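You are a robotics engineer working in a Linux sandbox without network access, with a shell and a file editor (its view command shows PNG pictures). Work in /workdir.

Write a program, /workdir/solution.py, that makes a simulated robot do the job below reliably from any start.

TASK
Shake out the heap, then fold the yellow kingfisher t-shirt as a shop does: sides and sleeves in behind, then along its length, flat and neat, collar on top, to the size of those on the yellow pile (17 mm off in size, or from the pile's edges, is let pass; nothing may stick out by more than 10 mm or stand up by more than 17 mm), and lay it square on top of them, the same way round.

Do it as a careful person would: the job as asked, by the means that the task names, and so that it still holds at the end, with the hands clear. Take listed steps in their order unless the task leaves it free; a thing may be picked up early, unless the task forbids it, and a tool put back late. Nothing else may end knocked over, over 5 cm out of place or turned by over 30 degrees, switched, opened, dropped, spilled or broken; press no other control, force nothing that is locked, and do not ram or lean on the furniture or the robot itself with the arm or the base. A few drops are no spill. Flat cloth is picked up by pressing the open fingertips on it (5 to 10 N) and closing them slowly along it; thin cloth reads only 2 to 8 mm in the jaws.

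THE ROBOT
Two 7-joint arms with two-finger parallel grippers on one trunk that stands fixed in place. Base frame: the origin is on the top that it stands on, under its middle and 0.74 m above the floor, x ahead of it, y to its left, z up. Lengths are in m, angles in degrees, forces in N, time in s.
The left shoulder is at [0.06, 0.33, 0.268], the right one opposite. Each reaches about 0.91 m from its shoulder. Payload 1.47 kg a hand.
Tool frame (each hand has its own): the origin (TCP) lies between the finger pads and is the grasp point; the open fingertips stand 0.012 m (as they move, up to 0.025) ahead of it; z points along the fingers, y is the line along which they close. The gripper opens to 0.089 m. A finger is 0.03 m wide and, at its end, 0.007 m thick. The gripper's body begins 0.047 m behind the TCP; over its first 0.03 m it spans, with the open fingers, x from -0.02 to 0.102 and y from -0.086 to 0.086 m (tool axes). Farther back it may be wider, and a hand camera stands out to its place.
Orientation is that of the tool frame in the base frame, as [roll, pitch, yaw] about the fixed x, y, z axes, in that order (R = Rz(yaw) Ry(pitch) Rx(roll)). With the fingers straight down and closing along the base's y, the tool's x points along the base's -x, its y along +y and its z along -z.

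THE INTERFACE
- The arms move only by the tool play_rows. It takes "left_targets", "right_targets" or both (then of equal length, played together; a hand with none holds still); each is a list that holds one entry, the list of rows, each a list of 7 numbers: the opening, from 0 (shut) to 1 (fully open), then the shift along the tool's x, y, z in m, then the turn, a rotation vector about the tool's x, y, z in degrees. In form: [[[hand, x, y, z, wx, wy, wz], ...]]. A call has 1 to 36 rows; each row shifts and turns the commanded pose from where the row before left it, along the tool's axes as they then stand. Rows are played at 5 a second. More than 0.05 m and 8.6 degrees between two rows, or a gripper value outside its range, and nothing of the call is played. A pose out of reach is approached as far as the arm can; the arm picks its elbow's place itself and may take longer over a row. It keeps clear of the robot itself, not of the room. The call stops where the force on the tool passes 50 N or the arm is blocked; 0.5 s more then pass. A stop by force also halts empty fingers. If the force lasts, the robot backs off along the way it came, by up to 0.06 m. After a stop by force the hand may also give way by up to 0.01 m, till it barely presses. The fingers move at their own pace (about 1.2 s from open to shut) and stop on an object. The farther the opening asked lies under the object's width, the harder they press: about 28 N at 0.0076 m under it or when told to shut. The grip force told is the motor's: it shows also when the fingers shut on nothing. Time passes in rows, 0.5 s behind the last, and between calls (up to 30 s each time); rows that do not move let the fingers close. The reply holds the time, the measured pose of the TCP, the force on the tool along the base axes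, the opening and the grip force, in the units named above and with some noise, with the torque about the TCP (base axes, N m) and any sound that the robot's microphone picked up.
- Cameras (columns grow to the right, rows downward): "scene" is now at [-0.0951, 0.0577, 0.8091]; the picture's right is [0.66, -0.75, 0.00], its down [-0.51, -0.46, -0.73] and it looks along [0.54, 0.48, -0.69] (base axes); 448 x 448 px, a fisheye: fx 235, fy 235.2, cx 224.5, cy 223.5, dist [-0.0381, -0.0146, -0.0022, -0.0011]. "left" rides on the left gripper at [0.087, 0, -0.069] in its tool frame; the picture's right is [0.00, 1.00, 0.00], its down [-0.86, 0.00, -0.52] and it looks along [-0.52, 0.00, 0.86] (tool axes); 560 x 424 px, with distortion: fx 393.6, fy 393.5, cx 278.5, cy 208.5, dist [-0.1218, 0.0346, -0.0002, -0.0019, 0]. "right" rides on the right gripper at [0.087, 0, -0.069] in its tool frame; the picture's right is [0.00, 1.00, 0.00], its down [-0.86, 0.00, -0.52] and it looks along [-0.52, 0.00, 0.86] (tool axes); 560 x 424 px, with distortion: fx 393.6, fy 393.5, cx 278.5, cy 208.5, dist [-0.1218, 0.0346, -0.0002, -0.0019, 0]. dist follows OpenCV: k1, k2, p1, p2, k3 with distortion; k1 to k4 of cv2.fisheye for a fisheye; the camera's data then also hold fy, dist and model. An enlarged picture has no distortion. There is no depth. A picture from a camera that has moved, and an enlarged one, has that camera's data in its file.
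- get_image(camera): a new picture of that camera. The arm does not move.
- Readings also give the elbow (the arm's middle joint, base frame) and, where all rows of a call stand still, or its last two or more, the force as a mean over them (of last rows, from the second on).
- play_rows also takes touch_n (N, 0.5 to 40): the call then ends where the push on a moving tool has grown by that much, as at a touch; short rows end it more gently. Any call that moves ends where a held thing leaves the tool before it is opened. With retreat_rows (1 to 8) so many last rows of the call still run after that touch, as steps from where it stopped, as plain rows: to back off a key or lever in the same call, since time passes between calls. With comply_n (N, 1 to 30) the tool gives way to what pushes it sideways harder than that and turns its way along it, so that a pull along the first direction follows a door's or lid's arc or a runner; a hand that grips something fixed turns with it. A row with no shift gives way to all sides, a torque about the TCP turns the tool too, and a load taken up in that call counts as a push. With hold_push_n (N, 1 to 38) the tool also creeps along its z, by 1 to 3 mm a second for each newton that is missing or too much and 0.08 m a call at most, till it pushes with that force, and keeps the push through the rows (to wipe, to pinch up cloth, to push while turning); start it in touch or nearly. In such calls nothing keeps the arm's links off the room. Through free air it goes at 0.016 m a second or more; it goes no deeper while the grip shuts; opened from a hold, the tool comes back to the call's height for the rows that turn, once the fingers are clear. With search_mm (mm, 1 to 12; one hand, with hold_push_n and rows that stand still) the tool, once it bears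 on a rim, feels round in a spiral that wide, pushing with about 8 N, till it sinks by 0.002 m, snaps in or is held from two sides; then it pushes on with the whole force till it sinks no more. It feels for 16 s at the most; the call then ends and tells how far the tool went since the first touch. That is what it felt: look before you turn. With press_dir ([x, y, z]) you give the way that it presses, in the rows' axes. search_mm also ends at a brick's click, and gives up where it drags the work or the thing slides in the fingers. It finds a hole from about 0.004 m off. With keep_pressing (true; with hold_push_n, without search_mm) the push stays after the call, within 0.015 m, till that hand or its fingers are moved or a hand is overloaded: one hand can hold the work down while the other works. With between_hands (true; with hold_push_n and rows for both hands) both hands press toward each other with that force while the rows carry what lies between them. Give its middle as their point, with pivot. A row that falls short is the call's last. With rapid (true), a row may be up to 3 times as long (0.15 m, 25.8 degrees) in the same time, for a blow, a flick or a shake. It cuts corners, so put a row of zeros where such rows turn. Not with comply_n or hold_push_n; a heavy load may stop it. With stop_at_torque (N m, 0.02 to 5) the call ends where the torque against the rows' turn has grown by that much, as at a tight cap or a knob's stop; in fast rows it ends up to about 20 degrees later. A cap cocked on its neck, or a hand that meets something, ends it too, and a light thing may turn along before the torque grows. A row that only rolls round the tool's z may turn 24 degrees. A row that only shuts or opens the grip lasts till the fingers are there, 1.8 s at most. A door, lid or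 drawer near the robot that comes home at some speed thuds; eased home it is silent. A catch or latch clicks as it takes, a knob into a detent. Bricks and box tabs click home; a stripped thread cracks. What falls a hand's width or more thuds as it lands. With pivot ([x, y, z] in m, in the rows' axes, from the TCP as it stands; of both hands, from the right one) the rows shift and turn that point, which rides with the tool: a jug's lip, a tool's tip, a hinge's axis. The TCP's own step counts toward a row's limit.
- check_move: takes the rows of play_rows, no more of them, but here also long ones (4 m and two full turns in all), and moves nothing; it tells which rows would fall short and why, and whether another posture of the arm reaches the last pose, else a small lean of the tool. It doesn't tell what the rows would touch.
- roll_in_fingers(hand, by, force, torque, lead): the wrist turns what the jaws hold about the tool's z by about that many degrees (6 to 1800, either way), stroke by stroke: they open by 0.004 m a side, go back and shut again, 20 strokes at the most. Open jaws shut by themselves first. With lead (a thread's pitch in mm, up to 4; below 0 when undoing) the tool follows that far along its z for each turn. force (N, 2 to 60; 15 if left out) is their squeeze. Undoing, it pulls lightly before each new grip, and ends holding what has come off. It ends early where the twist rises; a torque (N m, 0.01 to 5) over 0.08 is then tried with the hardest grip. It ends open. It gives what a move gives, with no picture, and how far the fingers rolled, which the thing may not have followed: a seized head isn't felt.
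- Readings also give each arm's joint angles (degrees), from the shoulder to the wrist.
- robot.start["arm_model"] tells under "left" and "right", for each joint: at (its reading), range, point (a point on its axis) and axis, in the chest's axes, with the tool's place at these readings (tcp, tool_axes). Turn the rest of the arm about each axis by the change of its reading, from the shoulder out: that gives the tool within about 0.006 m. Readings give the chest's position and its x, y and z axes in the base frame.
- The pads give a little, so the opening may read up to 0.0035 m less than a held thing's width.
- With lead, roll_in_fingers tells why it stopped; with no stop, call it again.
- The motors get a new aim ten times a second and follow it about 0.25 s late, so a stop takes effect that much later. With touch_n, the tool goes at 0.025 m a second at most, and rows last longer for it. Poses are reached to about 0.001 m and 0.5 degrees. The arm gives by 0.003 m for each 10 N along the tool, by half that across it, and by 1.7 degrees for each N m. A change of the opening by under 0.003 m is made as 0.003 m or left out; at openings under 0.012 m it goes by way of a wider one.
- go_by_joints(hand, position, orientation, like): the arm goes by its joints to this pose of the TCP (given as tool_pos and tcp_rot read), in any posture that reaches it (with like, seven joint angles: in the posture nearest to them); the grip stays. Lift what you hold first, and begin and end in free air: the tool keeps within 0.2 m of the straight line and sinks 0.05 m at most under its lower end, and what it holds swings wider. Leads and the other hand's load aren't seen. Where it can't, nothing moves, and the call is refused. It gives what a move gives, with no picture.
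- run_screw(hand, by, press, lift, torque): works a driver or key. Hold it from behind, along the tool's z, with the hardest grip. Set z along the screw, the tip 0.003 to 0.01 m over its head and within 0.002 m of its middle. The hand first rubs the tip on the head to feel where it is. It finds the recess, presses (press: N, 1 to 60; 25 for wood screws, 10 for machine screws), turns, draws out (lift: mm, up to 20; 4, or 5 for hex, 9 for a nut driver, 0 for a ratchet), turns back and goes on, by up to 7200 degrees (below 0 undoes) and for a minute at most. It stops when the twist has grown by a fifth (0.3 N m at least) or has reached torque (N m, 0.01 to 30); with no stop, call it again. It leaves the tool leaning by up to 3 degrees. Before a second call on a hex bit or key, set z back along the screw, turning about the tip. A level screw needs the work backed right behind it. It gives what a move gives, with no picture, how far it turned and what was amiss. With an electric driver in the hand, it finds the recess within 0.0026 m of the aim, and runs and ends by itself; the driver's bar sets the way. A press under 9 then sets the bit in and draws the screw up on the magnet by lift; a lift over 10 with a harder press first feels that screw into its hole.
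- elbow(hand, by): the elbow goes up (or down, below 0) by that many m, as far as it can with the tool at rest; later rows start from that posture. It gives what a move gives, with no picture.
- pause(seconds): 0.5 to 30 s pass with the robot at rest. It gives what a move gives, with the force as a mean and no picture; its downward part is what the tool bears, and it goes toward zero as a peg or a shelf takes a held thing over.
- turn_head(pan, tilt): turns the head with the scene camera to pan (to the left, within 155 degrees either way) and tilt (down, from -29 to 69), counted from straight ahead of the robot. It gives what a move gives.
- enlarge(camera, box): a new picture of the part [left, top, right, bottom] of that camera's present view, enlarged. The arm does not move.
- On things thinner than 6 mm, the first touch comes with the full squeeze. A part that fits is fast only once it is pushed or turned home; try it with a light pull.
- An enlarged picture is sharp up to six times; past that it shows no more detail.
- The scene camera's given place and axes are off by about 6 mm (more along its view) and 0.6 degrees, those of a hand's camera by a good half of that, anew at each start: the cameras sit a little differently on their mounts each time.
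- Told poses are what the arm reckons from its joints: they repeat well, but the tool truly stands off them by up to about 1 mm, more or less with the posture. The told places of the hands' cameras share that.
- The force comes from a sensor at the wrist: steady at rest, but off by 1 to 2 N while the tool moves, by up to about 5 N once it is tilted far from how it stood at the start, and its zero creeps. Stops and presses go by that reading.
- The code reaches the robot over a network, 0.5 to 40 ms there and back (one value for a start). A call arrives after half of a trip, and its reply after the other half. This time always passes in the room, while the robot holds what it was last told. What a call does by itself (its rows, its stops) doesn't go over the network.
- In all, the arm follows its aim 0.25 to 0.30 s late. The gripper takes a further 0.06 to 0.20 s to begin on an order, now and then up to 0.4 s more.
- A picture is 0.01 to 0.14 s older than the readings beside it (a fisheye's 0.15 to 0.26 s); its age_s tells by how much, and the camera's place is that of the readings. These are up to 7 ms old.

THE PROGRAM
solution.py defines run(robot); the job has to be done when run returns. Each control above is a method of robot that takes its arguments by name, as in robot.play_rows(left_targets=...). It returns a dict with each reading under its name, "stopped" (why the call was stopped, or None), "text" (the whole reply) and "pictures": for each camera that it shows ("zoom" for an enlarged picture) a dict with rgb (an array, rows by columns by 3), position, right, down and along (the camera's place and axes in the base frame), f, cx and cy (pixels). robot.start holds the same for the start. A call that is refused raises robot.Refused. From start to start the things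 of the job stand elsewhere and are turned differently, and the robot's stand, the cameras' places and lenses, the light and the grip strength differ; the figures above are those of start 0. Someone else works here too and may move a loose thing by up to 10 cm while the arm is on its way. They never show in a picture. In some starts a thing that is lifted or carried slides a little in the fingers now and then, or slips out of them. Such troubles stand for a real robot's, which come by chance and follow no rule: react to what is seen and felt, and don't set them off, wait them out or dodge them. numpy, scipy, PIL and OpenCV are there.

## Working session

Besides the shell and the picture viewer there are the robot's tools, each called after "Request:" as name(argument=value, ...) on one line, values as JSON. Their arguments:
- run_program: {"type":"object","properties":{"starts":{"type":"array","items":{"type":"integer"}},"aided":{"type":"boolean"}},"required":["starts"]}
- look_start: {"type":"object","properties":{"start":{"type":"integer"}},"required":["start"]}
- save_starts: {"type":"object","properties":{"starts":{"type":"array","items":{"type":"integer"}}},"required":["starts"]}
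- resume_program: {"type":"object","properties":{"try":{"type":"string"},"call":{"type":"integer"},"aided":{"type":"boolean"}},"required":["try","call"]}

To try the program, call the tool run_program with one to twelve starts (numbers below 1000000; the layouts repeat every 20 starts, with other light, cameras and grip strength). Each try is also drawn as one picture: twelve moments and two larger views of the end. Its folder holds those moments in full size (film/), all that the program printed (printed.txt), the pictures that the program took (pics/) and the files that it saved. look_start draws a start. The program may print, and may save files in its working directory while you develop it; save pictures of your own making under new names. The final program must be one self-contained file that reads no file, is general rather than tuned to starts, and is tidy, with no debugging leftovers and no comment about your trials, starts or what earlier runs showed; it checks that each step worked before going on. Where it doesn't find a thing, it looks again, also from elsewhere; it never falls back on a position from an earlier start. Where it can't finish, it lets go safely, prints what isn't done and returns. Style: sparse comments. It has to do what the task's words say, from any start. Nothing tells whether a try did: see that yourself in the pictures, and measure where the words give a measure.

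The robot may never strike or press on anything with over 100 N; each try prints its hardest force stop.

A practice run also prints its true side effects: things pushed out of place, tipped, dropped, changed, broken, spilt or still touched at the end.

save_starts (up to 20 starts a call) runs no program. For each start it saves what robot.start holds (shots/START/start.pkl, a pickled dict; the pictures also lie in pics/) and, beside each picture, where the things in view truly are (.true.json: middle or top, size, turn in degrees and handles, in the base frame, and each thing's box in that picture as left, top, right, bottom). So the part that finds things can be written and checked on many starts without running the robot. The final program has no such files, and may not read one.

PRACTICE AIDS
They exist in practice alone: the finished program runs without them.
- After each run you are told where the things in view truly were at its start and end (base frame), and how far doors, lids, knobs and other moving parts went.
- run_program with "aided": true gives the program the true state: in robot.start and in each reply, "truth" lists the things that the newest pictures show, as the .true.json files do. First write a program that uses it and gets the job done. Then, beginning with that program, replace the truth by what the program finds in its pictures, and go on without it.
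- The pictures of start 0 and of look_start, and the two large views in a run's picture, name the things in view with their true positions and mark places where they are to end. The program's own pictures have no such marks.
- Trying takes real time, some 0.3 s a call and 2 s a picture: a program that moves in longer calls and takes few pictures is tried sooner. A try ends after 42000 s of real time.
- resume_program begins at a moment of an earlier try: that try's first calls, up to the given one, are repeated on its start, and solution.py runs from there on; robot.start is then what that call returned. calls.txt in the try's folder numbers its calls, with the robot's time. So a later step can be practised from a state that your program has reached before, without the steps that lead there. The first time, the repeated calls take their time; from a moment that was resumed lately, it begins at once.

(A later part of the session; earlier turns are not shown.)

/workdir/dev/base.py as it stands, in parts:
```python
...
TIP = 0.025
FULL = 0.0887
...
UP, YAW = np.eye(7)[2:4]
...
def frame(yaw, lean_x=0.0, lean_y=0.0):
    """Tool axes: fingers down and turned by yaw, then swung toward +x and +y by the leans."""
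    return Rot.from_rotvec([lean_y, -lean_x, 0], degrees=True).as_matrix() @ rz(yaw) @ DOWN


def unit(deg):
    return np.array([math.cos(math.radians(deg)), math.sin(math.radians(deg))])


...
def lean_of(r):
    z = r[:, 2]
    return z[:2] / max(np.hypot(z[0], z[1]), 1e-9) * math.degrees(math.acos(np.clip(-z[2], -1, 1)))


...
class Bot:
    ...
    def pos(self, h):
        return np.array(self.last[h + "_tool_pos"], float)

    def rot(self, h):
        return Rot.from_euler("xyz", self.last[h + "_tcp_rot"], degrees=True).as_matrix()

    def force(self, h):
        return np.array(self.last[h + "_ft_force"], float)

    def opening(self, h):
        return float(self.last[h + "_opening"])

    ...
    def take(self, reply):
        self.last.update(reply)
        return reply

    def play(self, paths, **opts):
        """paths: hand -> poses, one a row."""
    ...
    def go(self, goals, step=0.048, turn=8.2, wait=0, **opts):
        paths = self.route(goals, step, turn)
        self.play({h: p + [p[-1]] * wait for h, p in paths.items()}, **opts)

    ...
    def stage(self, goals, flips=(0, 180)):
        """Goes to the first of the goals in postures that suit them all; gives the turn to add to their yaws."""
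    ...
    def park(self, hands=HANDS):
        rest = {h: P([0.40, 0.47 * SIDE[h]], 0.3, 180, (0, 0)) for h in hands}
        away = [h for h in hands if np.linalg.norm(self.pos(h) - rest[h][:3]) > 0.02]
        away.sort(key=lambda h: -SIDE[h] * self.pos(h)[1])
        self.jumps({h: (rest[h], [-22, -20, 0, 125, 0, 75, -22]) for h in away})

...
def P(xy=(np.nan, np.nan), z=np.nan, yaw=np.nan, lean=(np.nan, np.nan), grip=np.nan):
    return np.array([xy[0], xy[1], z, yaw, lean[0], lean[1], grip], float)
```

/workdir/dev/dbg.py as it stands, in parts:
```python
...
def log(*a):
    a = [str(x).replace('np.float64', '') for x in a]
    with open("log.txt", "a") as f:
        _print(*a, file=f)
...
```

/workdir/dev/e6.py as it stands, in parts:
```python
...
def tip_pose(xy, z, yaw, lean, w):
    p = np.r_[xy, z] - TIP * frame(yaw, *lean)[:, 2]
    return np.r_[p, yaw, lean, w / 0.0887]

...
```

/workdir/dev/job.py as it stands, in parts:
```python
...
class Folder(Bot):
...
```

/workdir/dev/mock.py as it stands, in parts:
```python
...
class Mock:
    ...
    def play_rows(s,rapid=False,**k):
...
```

```bash
cd /workdir && for d in runs/04[0-5]_*; do [ -f $d/log.txt ] && awk -v d=$d '/^STATE before/{st=$3} st=="up" && /rooms|stage room|SHORT|strip|hem now/{print substr(d,6), substr($0,1,200)}' $d/log.txt | grep -v "stage room.*{'right'" ; done | cut -c1-210 | awk '{ if ($2=="strip") print $1,$2,$3,$4,$5,$6,$7,$8; else print }' | grep -E "^04[25]"
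```

```text
042_start407 strip [ 0.095 -0.0173] -3.0 0.1764 0.4421
042_start407    rooms [0.018 0.013 0.03 ] links 0.083
042_start407 stage room 0.013 {'left': ([-15.0, 29.0, 50.0, 103.0, -25.0, 60.0, 132.0], (0.0)), 'right': ([-27.0, 16.0, 50.0, 117.0, -15.0, 54.0, 124.0], (0.0))}
042_start407 hem now [ 0.2450475  -0.04239837] -0.41026749725896045 0.004786941834671606
042_start415 strip [ 0.0965 -0.0076] -5.7 0.1773 0.4401
042_start415    rooms [0.014 0.016 0.026] links 0.082
042_start415 stage room 0.014 {'left': ([-13.0, 31.0, 50.0, 101.0, -27.0, 61.0, 131.0], (0.0)), 'right': ([-28.0, 14.0, 50.0, 119.0, -13.0, 53.0, 125.0], (0.0))}
042_start415 hem now [ 0.24317768 -0.01490368] -7.3189270621467575 -0.00037298122488932145
042_start416 strip [ 0.1044 -0.0046] -5.6 0.1781 0.4428
042_start416    rooms [0.014 0.018 0.024] links 0.081
042_start416 stage room 0.014 {'left': ([-13.0, 32.0, 50.0, 99.0, -28.0, 62.0, 130.0], (0.0)), 'right': ([-27.0, 18.0, 50.0, 115.0, -17.0, 54.0, 127.0], (0.0))}
042_start416 hem now [0.24525265 0.01244484] -9.531223685976517 -0.003831896853283717
042_start417 strip [ 0.0965 -0.0057] -5.3 0.1809 0.4459
042_start417    rooms [0.012 0.015 0.037] links 0.092
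042_start417 stage room 0.012 {'left': ([-14.0, 29.0, 50.0, 103.0, -25.0, 60.0, 130.0], (0.0)), 'right': ([-27.0, 16.0, 50.0, 117.0, -15.0, 54.0, 126.0], (0.0))}
042_start417 hem now [ 0.24437387 -0.00184939] -7.89632641958826 -0.004242184037286028
042_start418 strip [ 0.1019 -0.0118] -2.9 0.1758 0.4412
042_start418    rooms [0.018 0.016 0.029] links 0.084
042_start418 stage room 0.016 {'left': ([-16.0, 29.0, 50.0, 103.0, -25.0, 60.0, 131.0], (0.0)), 'right': ([-25.0, 20.0, 50.0, 113.0, -18.0, 55.0, 127.0], (0.0))}
042_start418 hem now [ 0.24013252 -0.00983975] -4.783584351858709 -0.0021609742843820305
042_start419 strip [ 0.0976 -0.022 ] -4.4 0.1744
042_start419    rooms [0.018 0.012 0.023] links 0.077
042_start419 stage room 0.012 {'left': ([-12.0, 32.0, 50.0, 100.0, -27.0, 61.0, 133.0], (0.0)), 'right': ([-29.0, 15.0, 50.0, 118.0, -14.0, 53.0, 124.0], (0.0))}
042_start419 hem now [ 0.24829009 -0.03983896] -4.137411831785634 0.0023517127502928705
045_start601 strip [0.0956 0.0054] -2.4 0.1755 0.4445 [(0.02,
045_start601    rooms [0.018 0.021 0.028] links 0.084
045_start601 stage room 0.018 {'left': ([-18.0, 27.0, 50.0, 106.0, -24.0, 59.0, 129.0], (0.0)), 'right': ([-23.0, 20.0, 50.0, 113.0, -18.0, 55.0, 128.0], (0.0))}
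045_start601 hem now [0.24481855 0.00991144] -4.5167406791356015 6.516810217398518e-05
045_start604 strip [ 0.1007 -0.0086] -5.0 0.1767 0.4386
045_start604    rooms [0.015 0.015 0.029] links 0.084
045_start604 stage room 0.015 {'left': ([-13.0, 31.0, 50.0, 100.0, -27.0, 61.0, 131.0], (0.0)), 'right': ([-28.0, 14.0, 50.0, 119.0, -13.0, 53.0, 124.0], (0.0))}
045_start604 hem now [ 0.24262452 -0.02240399] -5.301395639716896 0.00382736218705597
045_start608 strip [ 0.1051 -0.021 ] -6.6 0.1735
045_start608    rooms [0.015 0.009 0.022] links 0.078
045_start608 stage room 0.009 {'left': ([-10.0, 35.0, 50.0, 96.0, -29.0, 63.0, 132.0], (0.0)), 'right': ([-7.0, 10.0, 25.0, 120.0, -5.0, 52.0, 117.0], (0.0))}
045_start608 hem now [ 0.24494344 -0.03180123] -7.762820920278158 -5.152989732072267e-05
045_start608 SHORT 0.084 ["right hand out of reach, approached as far as the arm can: row 2 (row 2: the arm would meet the robot's body; short by 0.004 m and 0.0 degrees)"]
045_start609 strip [ 0.0969 -0.0136] 0.6 0.1739 0.4437
045_start609    rooms [0.023 0.017 0.029] links 0.082
045_start609 stage room 0.017 {'left': ([-19.0, 25.0, 50.0, 108.0, -23.0, 58.0, 131.0], (0.0)), 'right': ([-22.0, 21.0, 50.0, 112.0, -20.0, 56.0, 127.0], (0.0))}
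045_start609 hem now [ 0.24755046 -0.01863212] 1.2345722281092113 0.004136903607631433
045_start614 strip [ 0.1001 -0.0261] -2.3 0.1717 0.4431
045_start614    rooms [0.021 0.012 0.021] links 0.073
045_start614 stage room 0.012 {'left': ([-14.0, 31.0, 50.0, 101.0, -27.0, 61.0, 133.0], (0.0)), 'right': ([-27.0, 18.0, 50.0, 115.0, -17.0, 55.0, 124.0], (0.0))}
045_start614 hem now [ 0.24275875 -0.01906536] -4.730779835526818 -0.0007747682087711259
045_start617 strip [ 0.0938 -0.016 ] -6.4 0.1691
045_start617    rooms [0.014 0.011 0.022] links 0.078
045_start617 stage room 0.011 {'left': ([-11.0, 31.0, 50.0, 100.0, -27.0, 61.0, 132.0], (0.0)), 'right': ([-6.0, 9.0, 25.0, 121.0, -5.0, 51.0, 118.0], (0.0))}
045_start617 hem now [ 0.24125313 -0.03098381] -6.885487374763357 -0.00022225512558877428
045_start617 SHORT 0.081 ["right hand out of reach, approached as far as the arm can: row 4 (row 4: the arm would meet the robot's body; short by 0.007 m and 0.0 degrees)"]
045_start617 strip [ 0.1037 -0.009 ] -6.8 0.1711
045_start617    rooms [0.013 0.016 0.025] links 0.08
045_start617 stage room 0.013 {'left': ([-11.0, 34.0, 50.0, 96.0, -29.0, 63.0, 131.0], (0.0)), 'right': ([-30.0, 12.0, 50.0, 121.0, -11.0, 52.0, 124.0], (0.0))}
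045_start617 hem now [ 0.23707514 -0.05052388] -4.2317567965874385 0.007706185684833502
045_start617 SHORT 0.084 ["right hand out of reach, approached as far as the arm can: row 1 (row 1: the arm would meet the robot's body; short by 0.006 m and 0.0 degrees)"]
```

```bash
cd /workdir && cat dev/go.sh dev/mk.sh; cat tmp/t56.py; cat dev/mock.py; sed -n 283,312p dev/job.py
```

```text
#!/bin/sh
# usage: go.sh FROM TO [rundirs]   (states taken from the rundirs' logs, lines 'before FROM', chosen by clock)
cd /workdir
A=$1; B=$2; shift; shift
printf '\nFROM, TO = "%s", "%s"\nSTATES = [\n' "$A" "$B" > tmp/args.py
for d in "$@"; do grep -E "^STATE before $A" $d/log.txt | sed -E 's/^.*clock ([0-9.]+) (.*)$/(\1, \2),/' >> tmp/args.py; done
echo "]" >> tmp/args.py
dev/mk.sh dev/main.py tmp/args.py
#!/bin/sh
cd /workdir; cat dev/base.py dev/arm.py dev/stage.py dev/see.py dev/job.py dev/dbg.py "$@" > solution.py; python3 -m py_compile solution.py
import sys; sys.path.insert(0,'/workdir/tmp')
import types,numpy as np
src=open('/workdir/solution.py').read()
from t20 import *
class Done(Exception): pass
def parts(A,q,rows,turn,mod):
    q=q[None]; out=[]; qs=[]
    for row in rows:
        q,miss=A.toward(q,row[:3],(mod.frame(*row[3:6])@mod.rz(-turn))[None],3); c=A.balls(q)
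        joints=np.minimum(q-A.range[:,0],A.range[:,1]-q).min(1)
        base=(np.linalg.norm(c[...,:2]-mod.SHOULDER[A.hand],axis=2)-A.RADII)[:,A.HAND:]-0.07
        out.append(np.array([0.1-10*miss,0.002*(joints-4),0.003*(q[:,3]-22),0.003*(np.abs(q[:,5])-6),c[:,A.ELBOW,0]-mod.WALL_X,c[:,A.ELBOW,2]-0.3,c[:,-1,2]-0.02,base.min(1),(np.linalg.norm(c[...,:2],axis=2)-A.RADII).min(1)-0.04])[:,0]); qs.append(q[0])
    return np.array(out),np.array(qs)
N='miss joints j4 j6 wall elbz camz base pole'.split()
for x,tilts in eval(sys.argv[1]):
    mod=types.ModuleType('x'); exec(src,mod.__dict__); mod.show=mod.log=lambda *a,**k:None; mod.dbg_look=lambda *a:0; mod.FOLDED=tilts
    cp=mod.choose_postures
    def spy(arms,rows,flips,sh):
        ch,room=cp(arms,rows,flips,sh); s=''
        for h in rows:
            o,qs=parts(arms[h],ch[h][0],rows[h],ch[h][1],mod); r=np.array(rows[h])
            k=[i for i in range(len(r)) if r[i,6]<1e-6][0]; i,j=np.unravel_index(o.argmin(),o.shape)
            s+=' | %s tw %3.0f shut J4 %3.0f J6 %3.0f J5 %4.0f; least %s %3.0f at %2d/%d(k%d)'%(h[0],ch[h][0][2],qs[k,3],qs[k,5],qs[k,4],N[j],o[i,j]*1e3,i,len(r),k)
        print(tag,'room %3.0f'%(room*1e3),s); raise Done
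    mod.choose_postures=spy
    for pk in ((x,-0.013,-8),(x,0.017,5),(x-0.01,-0.066,-4)):
        for pl in ((0.368, 0.393, -4.0),(0.34, 0.417, 14.0),(0.337, 0.412, -9.0)):
            tag='%s %.3f %6.3f %2d pile %3d'%(tilts,*pk,pl[2])
            j=mod.Folder(Mock()); j.pile=mod.Pile(mod.Frame(pl[:2],pl[2]),0.22,0.18,0.047); j.lower_half=0.21
            j.find_pile=lambda:0; j.survey=lambda z=0: None; j.outline=np.array([[0.3,0],[0.4,0],[0.4,0.1]]); j.look_down=lambda *a: None; j.park=lambda *a:0
            mod.folded_shirt=lambda *a: (mod.Frame(pk[:2],pk[2]),0.223,0.185)
            try: j.stack()
            except Done: pass
import sys,glob,json,pickle,cv2,numpy as np; sys.path.insert(0,'/workdir/dev')
import fake
from scipy.spatial.transform import Rotation as Rot
def pic(path):
    d=json.load(open(path[:-4]+'.json')); d['rgb']=cv2.imread(path)[:,:,::-1].copy(); return d
class Mock:
    class Refused(Exception): pass
    def __init__(s):
        s.start=pickle.load(open('/workdir/shots/0/start.pkl','rb')); s.r={k:v for k,v in s.start.items() if k!='pictures'}; s.scene=None; s.hand=None; s.rows=0; s.t=0
    def reply(s): return dict(s.r,stopped=None,text='',pictures={},clock=s.t)
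    def settle(s,h,p,o,like):
        m=fake.sol() if not hasattr(s,'arms') else None
        if m: s.arms={k:m.Arm(k,s.start['arm_model'][k],np.array(s.start['chest position'])) for k in m.HANDS}
        return s.arms[h].toward(np.array([like],float),np.array(p),Rot.from_euler('xyz',o,degrees=True).as_matrix()[None],20)[0][0].tolist()
    def turn_head(s,**k): return s.reply()
    def go_by_joints(s,hand,position,orientation,like):
        s.r[hand+'_tool_pos']=list(position); s.r[hand+'_tcp_rot']=list(orientation); s.r[hand+'_joint angles']=s.settle(hand,position,orientation,like); return s.reply()
    def play_rows(s,rapid=False,**k):
        ns=set()
        for h in ('left','right'):
            if h+'_targets' not in k: continue
            rows=k[h+'_targets'][0]; assert 1<=len(rows)<=36; ns.add(len(rows))
            p=np.array(s.r[h+'_tool_pos'],float); R=Rot.from_euler('xyz',s.r[h+'_tcp_rot'],degrees=True)
            for r in rows:
                assert np.linalg.norm(r[1:4])<=0.05*(3 if rapid else 1) and np.linalg.norm(r[4:])<=8.6*(3 if rapid else 1) and 0<=r[0]<=1,r
                p=p+R.apply(r[1:4]); R=R*Rot.from_rotvec(r[4:],degrees=True); assert p[2]>0.012,p
                if not hasattr(s,'arms'):
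                    m=fake.sol(); s.arms={k:m.Arm(k,s.start['arm_model'][k],np.array(s.start['chest position'])) for k in m.HANDS}
                A=s.arms[h]; q,miss=A.toward(np.array([s.r[h+'_joint angles']],float),p,R.as_matrix()[None],4); s.r[h+'_joint angles']=q[0].tolist()
                el=A.balls(q)[0,3,0]; lim=np.minimum(q-A.range[:,0],A.range[:,1]-q)[0]
                if el<-0.118 or miss[0]>0.002 or lim.min()<2: print('   !',h,'t=%.1f'%s.t,p.round(3),'elbow %.3f miss %.3f'%(el,miss[0]),q[0].round())
            s.r[h+'_tool_pos']=p.tolist(); s.r[h+'_tcp_rot']=R.as_euler('xyz',degrees=True).tolist(); s.r[h+'_opening']=max(0.003,r[0]*0.0887)
        assert len(ns)==1; s.t+=0.2*ns.pop()+0.5
        return s.reply()
    def get_image(s,camera):
        return dict(s.reply(),pictures={camera:pic(s.scene if camera=='scene' else s.hand.pop(0) if len(s.hand)>1 else s.hand[0])})
    def enlarge(s,camera,box): return dict(s.reply(),pictures={'zoom':pic(s.scene)})
        sheet = np.array([(0.46, MIDDLE_Y + y, z) for y in (-0.11, 0.11) for z in (0.08, 0.42)])
        share = print_share(self.zoom(sheet), sheet); log("print share", share)
        facing = share > 0.004
        self.carry(abreast(lift[1:] + (down if facing else aside), 90), turns); show(self, "hem laid")
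        if facing:
            self.drop()
        else:
            self.release(dict.fromkeys(HANDS, 90))
            self.rise()
        return facing

    def lies_flat(self):
        """Whether the shirt lies spread and face down before the trunk, its hem nearest."""
        try:
            f, width, _ = body_of(self.outline, 0.22)
        except Upset:
            return False
        u, v = f.of(self.outline).T
        rim = np.minimum(np.abs(u), np.abs(np.abs(v) - width / 2))[u < 0.21]
        neck = min(u[s * v > 0.02].max(initial=0) for s in (1, -1))
        log("flat?", f.origin.round(4), round(f.angle, 1), round(width, 4), round(neck, 4), rim.max().round(4))
        shaped = (rim.max() < 0.028 and abs(width / (2 * HEM_HALF) - 1.02) < 0.05 and 1.35 < neck / (2 * HEM_HALF) < 1.47
                  and np.abs(v[u > neck - 0.008]).max() < 0.12)
        placed = (abs(f.angle) < 13 and f.origin[0] < 0.14 and abs(f.origin[1] - MIDDLE_Y) < 0.03
                  and self.pile.clearance(self.outline).min() > 0.026)
        return shaped and placed and print_share(self.cam, raised(self.outline, 0)) < 0.002

    def spread(self):
        """Shakes the shirt out and lays it flat."""
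        tries, across, kept = 4, 75, None
```

```bash
cd /workdir
cat > dev/e20.py <<'E'

def run(robot):
    b = Folder(robot)
    h = "right"
    b.park()
    for xy, yaw, tilt, inward in (((0.42, -0.25), 180, 0, 90), ((0.262, -0.11), 106, 12, 16)):
        n = unit(inward)
        p = lambda z, gap: tip_pose(xy, z, yaw, n * tilt, gap)
        turn = b.stage({h: [P(xy, 0.15, yaw, (0, 0), 0.4), p(0.02, 0.03), p(0, 0.03)]}, (0,))[h]
        b.go({h: p(0.02, 0.03) + YAW * turn}, wait=2)
        for gap in (0.06, 0.053, 0.047, 0.04, 0.03, 0.02, 0.005):
            z = 0.002 + (gap / 2 + 0.007) * math.radians(tilt) - 0.013 * (gap / FULL) ** 3
            b.go({h: p(z + 0.008, gap) + YAW * turn}, wait=4)
            rest = b.force(h)[2]
            out = []
            for i in range(16):
                b.aim = {}
                b.play({h: [p(z, gap) + YAW * turn]}) if not out or out[-1][2] < 2 else b.take(robot.play_rows(right_targets=[[[gap / FULL, *(frame(yaw + turn, *(n * tilt)).T @ [0, 0, -0.0006]), 0, 0, 0]]]))
                out.append((round((b.pos(h)[2] + TIP * b.rot(h)[2, 2]) * 1e3, 2), round(float(np.linalg.norm(lean_of(b.rot(h)))), 1), round(b.force(h)[2] - rest, 1)))
                if out[-1][2] > 8: break
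                z -= 0.0006
            log("tilt", tilt, "gap", gap, b.opening(h), out)
            b.aim = {}
            b.go({h: p(z + 0.01, gap) + YAW * turn})
        b.go({h: P(z=0.15, lean=(0, 0))})
E
dev/mk.sh dev/e20.py
```

```text
(no output)
```

Request:
run_program(starts=[0,614], aided=true)

```text
start 0: the program ran to its end; ended at 134 s after 153 calls; force stops 0; side effects: none; picture: runs/046_start0/film.png
truly, at the start (base frame, m): yellow kingfisher t-shirt middle [0.281, 0.093, 0.032], its own corners (two of the hem, then the upper outer ends) [[0.285, 0.014, 0.001], [0.276, 0.086, 0.001], [0.379, 0.142, 0.001], [0.204, 0.038, 0.001]], the middle of its top edge [0.303, 0.177, 0.005], 21% lying open; folded yellow t-shirt middle [0.368, 0.393, 0.043], turned 86.0 degrees; folded yellow t-shirt middle [0.358, 0.394, 0.022], turned 84.0 degrees; shirt ware board middle [0.363, 0.389, 0.006], turned 85.0 degrees
truly, at the end (base frame, m): yellow kingfisher t-shirt middle [0.281, 0.093, 0.032], its own corners (two of the hem, then the upper outer ends) [[0.285, 0.014, 0.001], [0.276, 0.086, 0.001], [0.379, 0.142, 0.001], [0.204, 0.038, 0.001]], the middle of its top edge [0.303, 0.177, 0.005], 21% lying open; folded yellow t-shirt middle [0.368, 0.393, 0.043], turned 86.0 degrees; folded yellow t-shirt middle [0.358, 0.394, 0.022], turned 84.0 degrees; shirt ware board middle [0.363, 0.389, 0.006], turned 85.0 degrees

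start 614: the program ran to its end; ended at 141 s after 155 calls; force stops 0; side effects: none; picture: runs/046_start614/film.png
truly, at the start (base frame, m): yellow kingfisher t-shirt middle [0.281, 0.093, 0.032], its own corners (two of the hem, then the upper outer ends) [[0.285, 0.014, 0.001], [0.276, 0.086, 0.001], [0.379, 0.142, 0.001], [0.204, 0.038, 0.001]], the middle of its top edge [0.303, 0.177, 0.005], 21% lying open; folded yellow t-shirt middle [0.337, 0.412, 0.043], turned 81.0 degrees; folded yellow t-shirt middle [0.327, 0.415, 0.022], turned 78.0 degrees; shirt ware board middle [0.331, 0.408, 0.006], turned 79.0 degrees
truly, at the end (base frame, m): yellow kingfisher t-shirt middle [0.281, 0.093, 0.032], its own corners (two of the hem, then the upper outer ends) [[0.285, 0.014, 0.001], [0.276, 0.086, 0.001], [0.379, 0.142, 0.001], [0.204, 0.038, 0.001]], the middle of its top edge [0.303, 0.177, 0.005], 21% lying open; folded yellow t-shirt middle [0.337, 0.412, 0.043], turned 81.0 degrees; folded yellow t-shirt middle [0.327, 0.415, 0.022], turned 78.0 degrees; shirt ware board middle [0.331, 0.408, 0.006], turned 79.0 degrees
```

```bash
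cd /workdir && cat runs/046_start*/log.txt | cut -c1-300
```

```text
stage room 0.053 {'right': ([13.0, -13.0, 0.0, 145.0, -0.0, 49.0, 13.0], (0.0))}
tilt 0 gap 0.06 0.0605 [((-2.2), 0.2, (0.1)), ((-2.1), 0.4, (-0.1)), ((-3.3), 0.2, (0.0)), ((-3.7), 0.3, (1.3)), ((-3.6), 0.2, (3.1)), ((-3.6), 0.1, (3.2)), ((-3.7), 0.1, (5.5)), ((-3.7), 0.1, (5.8)), ((-3.8), 0.1, (8.2))]
tilt 0 gap 0.053 0.0537 [((-0.6), 0.1, (0.3)), ((-1.7), 0.5, (0.4)), ((-1.7), 0.4, (0.0)), ((-2.4), 0.1, (0.6)), ((-2.5), 0.4, (2.3)), ((-2.7), 0.4, (2.8)), ((-2.8), 0.3, (6.2)), ((-2.8), 0.3, (6.0)), ((-2.9), 0.3, (8.7))]
tilt 0 gap 0.047 0.0476 [((0.1), 0.3, (0.0)), ((-1.2), 0.3, (0.4)), ((-1.1), 0.4, (0.1)), ((-1.3), 0.3, (0.3)), ((-1.3), 0.3, (1.1)), ((-1.4), 0.4, (5.7)), ((-1.4), 0.3, (5.3)), ((-1.5), 0.2, (7.1)), ((-1.5), 0.2, (10.9))]
tilt 0 gap 0.04 0.0401 [((1.5), 0.3, (0.3)), ((0.2), 0.2, (0.1)), ((-0.7), 0.2, (0.7)), ((-0.6), 0.3, (0.5)), ((-0.8), 0.0, (2.9)), ((-0.8), 0.0, (5.7)), ((-0.8), 0.0, (5.8)), ((-0.9), 0.0, (8.1))]
tilt 0 gap 0.03 0.0299 [((1.3), 0.1, (0.2)), ((1.2), 0.1, (0.3)), ((0.4), 0.4, (0.5)), ((0.0), 0.1, (2.2)), ((0.0), 0.1, (2.8)), ((0.0), 0.0, (6.2)), ((0.0), 0.0, (6.2)), ((-0.1), 0.0, (8.8))]
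tilt 0 gap 0.02 0.0201 [((1.3), 0.2, (0.2)), ((1.7), 0.2, (0.4)), ((0.5), 0.3, (0.3)), ((0.6), 0.2, (0.1)), ((0.5), 0.4, (2.5)), ((0.5), 0.3, (2.6)), ((0.5), 0.3, (4.8)), ((0.4), 0.3, (7.5)), ((0.4), 0.2, (7.5)), ((0.4), 0.2, (9.9))]
tilt 0 gap 0.005 0.0037 [((2.1), 0.1, (0.2)), ((1.7), 0.4, (0.1)), ((0.7), 0.1, (0.3)), ((0.1), 0.2, (0.5)), ((0.0), 0.1, (0.0)), ((-0.2), 0.0, (4.7)), ((-0.1), 0.0, (6.1)), ((-0.1), 0.0, (6.1)), ((-0.1), 0.0, (8.5))]
stage room 0.010 {'right': ([72.0, -31.0, -25.0, 157.0, -16.0, 53.0, 134.0], (0.0))}
tilt 12 gap 0.06 0.0612 [((5.72), 11.7, (0.1)), ((5.64), 11.9, (-0.2)), ((4.28), 12.4, (-0.1)), ((4.14), 11.9, (0.0)), ((3.52), 11.7, (0.3)), ((3.26), 12.1, (5.3)), ((2.74), 11.9, (7.4)), ((2.13), 11.8, (8.4))]
tilt 12 gap 0.053 0.0541 [((7.14), 11.9, (0.0)), ((5.56), 12.1, (0.1)), ((4.76), 12.1, (0.0)), ((4.41), 11.6, (0.2)), ((4.47), 12.3, (0.1)), ((4.06), 12.2, (3.8)), ((3.42), 11.7, (5.7)), ((3.11), 11.6, (9.3))]
tilt 12 gap 0.047 0.0476 [((7.26), 12.2, (0.2)), ((5.35), 12.0, (0.0)), ((5.25), 12.0, (0.0)), ((4.36), 12.2, (0.8)), ((4.7), 11.5, (0.2)), ((4.24), 11.9, (3.3)), ((4.23), 11.8, (4.5)), ((3.62), 11.7, (8.4))]
tilt 12 gap 0.04 0.0405 [((6.87), 12.3, (0.3)), ((6.81), 11.6, (0.2)), ((4.87), 12.3, (0.4)), ((4.76), 12.1, (0.3)), ((4.43), 11.8, (2.8)), ((4.32), 11.7, (4.4)), ((4.01), 11.6, (8.4))]
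tilt 12 gap 0.03 0.0303 [((6.05), 12.0, (0.1)), ((6.05), 12.0, (0.1)), ((4.55), 12.0, (0.3)), ((4.45), 12.0, (0.1)), ((4.24), 11.9, (4.2)), ((4.24), 11.9, (4.4)), ((4.03), 11.8, (8.6))]
tilt 12 gap 0.02 0.0201 [((5.12), 11.7, (-0.2)), ((5.26), 12.2, (0.2)), ((4.16), 12.2, (-0.1)), ((3.83), 11.8, (-0.2)), ((3.22), 11.7, (3.7)), ((3.22), 11.7, (4.1)), ((3.21), 11.6, (8.0)), ((3.21), 11.6, (8.4))]
tilt 12 gap 0.005 0.0041 [((4.26), 12.1, (-0.1)), ((2.94), 11.9, (0.1)), ((2.72), 11.7, (-0.1)), ((2.66), 12.1, (0.1)), ((1.36), 12.2, (-0.3)), ((1.32), 11.7, (-0.1)), ((1.66), 12.2, (3.8)), ((1.66), 12.2, (3.8)), ((1.56), 12.2, (8.5))]
stage room 0.053 {'right': ([13.0, -13.0, 0.0, 145.0, 0.0, 49.0, 13.0], (0.0))}
tilt 0 gap 0.06 0.0609 [((-2.1), 0.3, (0.1)), ((-3.3), 0.2, (0.0)), ((-3.2), 0.2, (0.0)), ((-3.2), 0.5, (-0.2)), ((-3.9), 0.2, (0.9)), ((-4.0), 0.2, (4.1)), ((-4.1), 0.2, (4.4)), ((-4.1), 0.2, (7.1)), ((-4.1), 0.1, (7.1)), ((-4.2), 0.1, (9.5))]
tilt 0 gap 0.053 0.0541 [((-1.0), 0.5, (-0.2)), ((-1.0), 0.2, (-0.1)), ((-2.3), 0.2, (0.0)), ((-2.5), 0.4, (1.4)), ((-2.5), 0.4, (2.8)), ((-2.5), 0.4, (3.0)), ((-2.6), 0.3, (5.4)), ((-2.7), 0.2, (7.9)), ((-2.7), 0.2, (7.9)), ((-2.8), 0.2, (10.5))]
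tilt 0 gap 0.047 0.0476 [((0.1), 0.2, (0.1)), ((-0.7), 0.4, (0.1)), ((-0.7), 0.4, (0.1)), ((-1.6), 0.2, (1.0)), ((-1.7), 0.1, (2.5)), ((-1.7), 0.1, (2.6)), ((-1.7), 0.0, (4.6)), ((-1.7), 0.0, (4.6)), ((-1.7), 0.0, (7.2)), ((-1.8), 0.1, (9.8))]
tilt 0 gap 0.04 0.0405 [((1.3), 0.1, (0.4)), ((-0.4), 0.1, (0.3)), ((-0.4), 0.1, (0.3)), ((-0.4), 0.4, (0.2)), ((-0.9), 0.0, (3.1)), ((-1.0), 0.0, (5.8)), ((-1.0), 0.0, (5.8)), ((-1.0), 0.0, (8.3))]
tilt 0 gap 0.03 0.0304 [((1.7), 0.2, (0.4)), ((0.5), 0.3, (0.3)), ((0.6), 0.5, (0.4)), ((0.1), 0.3, (1.7)), ((0.0), 0.1, (2.9)), ((0.0), 0.1, (6.2)), ((0.0), 0.1, (6.2)), ((-0.1), 0.1, (8.8))]
tilt 0 gap 0.02 0.0204 [((1.4), 0.4, (0.3)), ((1.8), 0.4, (0.2)), ((0.6), 0.2, (0.2)), ((0.4), 0.1, (0.6)), ((0.3), 0.0, (3.3)), ((0.3), 0.0, (5.7)), ((0.3), 0.0, (5.7)), ((0.3), 0.0, (8.4))]
tilt 0 gap 0.005 0.0044 [((1.7), 0.1, (0.2)), ((1.6), 0.1, (0.3)), ((0.6), 0.5, (0.2)), ((0.5), 0.4, (0.3)), ((0.1), 0.1, (1.4)), ((0.1), 0.1, (3.0)), ((0.1), 0.0, (6.1)), ((0.1), 0.0, (6.2)), ((0.1), 0.1, (8.4))]
stage room 0.010 {'right': ([72.0, -31.0, -25.0, 157.0, -16.0, 53.0, 134.0], (0.0))}
tilt 12 gap 0.06 0.0612 [((6.25), 12.0, (-0.2)), ((5.25), 12.0, (-0.1)), ((3.95), 12.0, (-0.1)), ((4.05), 12.0, (-0.1)), ((3.55), 12.0, (2.3)), ((3.54), 11.9, (2.8)), ((3.13), 11.8, (4.8)), ((2.61), 11.6, (8.8))]
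tilt 12 gap 0.053 0.0541 [((5.96), 12.2, (0.2)), ((5.84), 11.9, (0.1)), ((4.76), 12.2, (0.0)), ((4.62), 11.7, (0.3)), ((4.06), 12.1, (2.4)), ((3.75), 12.0, (4.7)), ((3.65), 12.0, (5.0)), ((3.02), 11.7, (8.3))]
tilt 12 gap 0.047 0.0488 [((6.17), 12.3, (0.2)), ((5.96), 12.1, (0.1)), ((4.96), 12.1, (0.2)), ((4.91), 11.6, (0.2)), ((4.46), 12.1, (1.6)), ((4.16), 12.1, (2.8)), ((3.75), 12.0, (4.5)), ((2.72), 11.7, (7.9)), ((2.92), 11.7, (8.0)), ((2.2), 11.5, (11.2))]
tilt 12 gap 0.04 0.0405 [((6.46), 12.2, (0.4)), ((5.55), 12.0, (0.5)), ((5.54), 11.9, (0.3)), ((4.46), 12.2, (0.4)), ((4.46), 12.2, (0.8)), ((4.09), 11.4, (3.2)), ((3.99), 11.4, (4.6)), ((3.68), 11.2, (8.3))]
tilt 12 gap 0.03 0.0304 [((6.47), 12.3, (0.4)), ((5.31), 11.6, (0.2)), ((5.34), 11.9, (0.1)), ((4.37), 12.3, (0.2)), ((4.11), 11.6, (3.1)), ((4.11), 11.6, (4.3)), ((3.9), 11.5, (8.1))]
tilt 12 gap 0.02 0.0201 [((5.96), 12.2, (0.2)), ((4.85), 12.0, (0.2)), ((4.04), 11.9, (0.1)), ((4.03), 11.8, (0.4)), ((3.56), 12.1, (1.8)), ((3.35), 12.0, (8.7))]
tilt 12 gap 0.005 0.0041 [((4.46), 12.1, (0.3)), ((3.45), 12.0, (0.3)), ((3.27), 12.3, (0.1)), ((2.21), 11.6, (0.2)), ((1.45), 12.0, (0.3)), ((1.45), 12.0, (1.1)), ((1.36), 12.1, (6.4)), ((1.36), 12.1, (6.4)), ((1.36), 12.1, (12.4))]
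```

```bash
cd /workdir
cat > dev/e21.py <<'E'

def run(robot):
    b = Folder(robot)
    h = "right"
    b.park()
    for at, tilts in (((0.277, -0.091), (12, 12)), ((0.297, -0.091), (12, 12)), ((0.297, -0.091), (10, 13))):
        n, yaw, jaw = unit(16), 106, 0.047
        def pose(shut, up):
            gap, tilt = jaw * (1 - shut), np.interp(shut, (0, 0.75), tilts)
            z = up + 0.0004 - 2.3 * (gap - 0.018) ** 2 + (gap / 2 + 0.005) * math.radians(tilt) + np.interp(shut, (0.4, 0.8), (0, 0.003))
            return tip_pose(at - n * gap / 2, z, yaw, n * tilt, gap)
        for up, touch in ((0, 6), (-0.0005, 10), (-0.001, 10), (-0.001, 20), (-0.0015, 20), (-0.0015, 35), (-0.002, 20), (-0.002, 35), (-0.0025, 20)):
            turn = b.stage({h: [P((0.25, -0.14), 0.15, yaw, (0, 0), 0.4), pose(0, 0.05), pose(0, 0), pose(1, 0)]}, (0,))[h]
            b.go({h: [pose(0, u) + YAW * turn for u in (0.06, 0.03, 0.016, 0.008, up)]})
            f0, z0 = b.force(h)[2], b.pos(h)[2] - b.aim[h][2]
            t0 = b.last["clock"]
            try:
                b.play({h: [pose(t, up) + YAW * turn for t in np.r_[np.arange(7) / 8, 1, 1]]}, touch_n=touch)
                why = ""
            except Stopped as e:
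                why = b.last["stopped"]
            log("RES", at, tilts, up, touch, "pressed", f0, round(z0 * 1e3, 1), "end", b.force(h), b.opening(h), round(b.last["clock"] - t0, 1), np.round(b.last[h + "_joint angles"]), why)
            b.go({h: b.pose(h) + 0.03 * UP})
            b.go({h: P(z=0.15, lean=(0, 0), grip=0.4)})
E
dev/mk.sh dev/e21.py
```

```text
(no output)
```

Request:
run_program(starts=[0,614], aided=true)

```text
start 0: the program ran to its end; ended at 179 s after 137 calls; force stops 1, the hardest at 64 N; side effects: none; picture: runs/047_start0/film.png
truly, at the start (base frame, m): yellow kingfisher t-shirt middle [0.281, 0.093, 0.032], its own corners (two of the hem, then the upper outer ends) [[0.285, 0.014, 0.001], [0.276, 0.086, 0.001], [0.379, 0.142, 0.001], [0.204, 0.038, 0.001]], the middle of its top edge [0.303, 0.177, 0.005], 21% lying open; folded yellow t-shirt middle [0.368, 0.393, 0.043], turned 86.0 degrees; folded yellow t-shirt middle [0.358, 0.394, 0.022], turned 84.0 degrees; shirt ware board middle [0.363, 0.389, 0.006], turned 85.0 degrees
truly, at the end (base frame, m): yellow kingfisher t-shirt middle [0.281, 0.093, 0.032], its own corners (two of the hem, then the upper outer ends) [[0.285, 0.014, 0.001], [0.276, 0.086, 0.001], [0.379, 0.142, 0.001], [0.204, 0.038, 0.001]], the middle of its top edge [0.303, 0.177, 0.005], 21% lying open; folded yellow t-shirt middle [0.368, 0.393, 0.043], turned 86.0 degrees; folded yellow t-shirt middle [0.358, 0.394, 0.022], turned 84.0 degrees; shirt ware board middle [0.363, 0.389, 0.006], turned 85.0 degrees

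start 614: the program ran to its end; ended at 185 s after 137 calls; force stops 4, the hardest at 76 N; side effects: none; picture: runs/047_start614/film.png
truly, at the start (base frame, m): yellow kingfisher t-shirt middle [0.281, 0.093, 0.032], its own corners (two of the hem, then the upper outer ends) [[0.285, 0.014, 0.001], [0.276, 0.086, 0.001], [0.379, 0.142, 0.001], [0.204, 0.038, 0.001]], the middle of its top edge [0.303, 0.177, 0.005], 21% lying open; folded yellow t-shirt middle [0.337, 0.412, 0.043], turned 81.0 degrees; folded yellow t-shirt middle [0.327, 0.415, 0.022], turned 78.0 degrees; shirt ware board middle [0.331, 0.408, 0.006], turned 79.0 degrees
truly, at the end (base frame, m): yellow kingfisher t-shirt middle [0.281, 0.093, 0.032], its own corners (two of the hem, then the upper outer ends) [[0.285, 0.014, 0.001], [0.276, 0.086, 0.001], [0.379, 0.142, 0.001], [0.204, 0.038, 0.001]], the middle of its top edge [0.303, 0.177, 0.005], 21% lying open; folded yellow t-shirt middle [0.337, 0.412, 0.043], turned 81.0 degrees; folded yellow t-shirt middle [0.327, 0.415, 0.022], turned 78.0 degrees; shirt ware board middle [0.331, 0.408, 0.006], turned 79.0 degrees
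```

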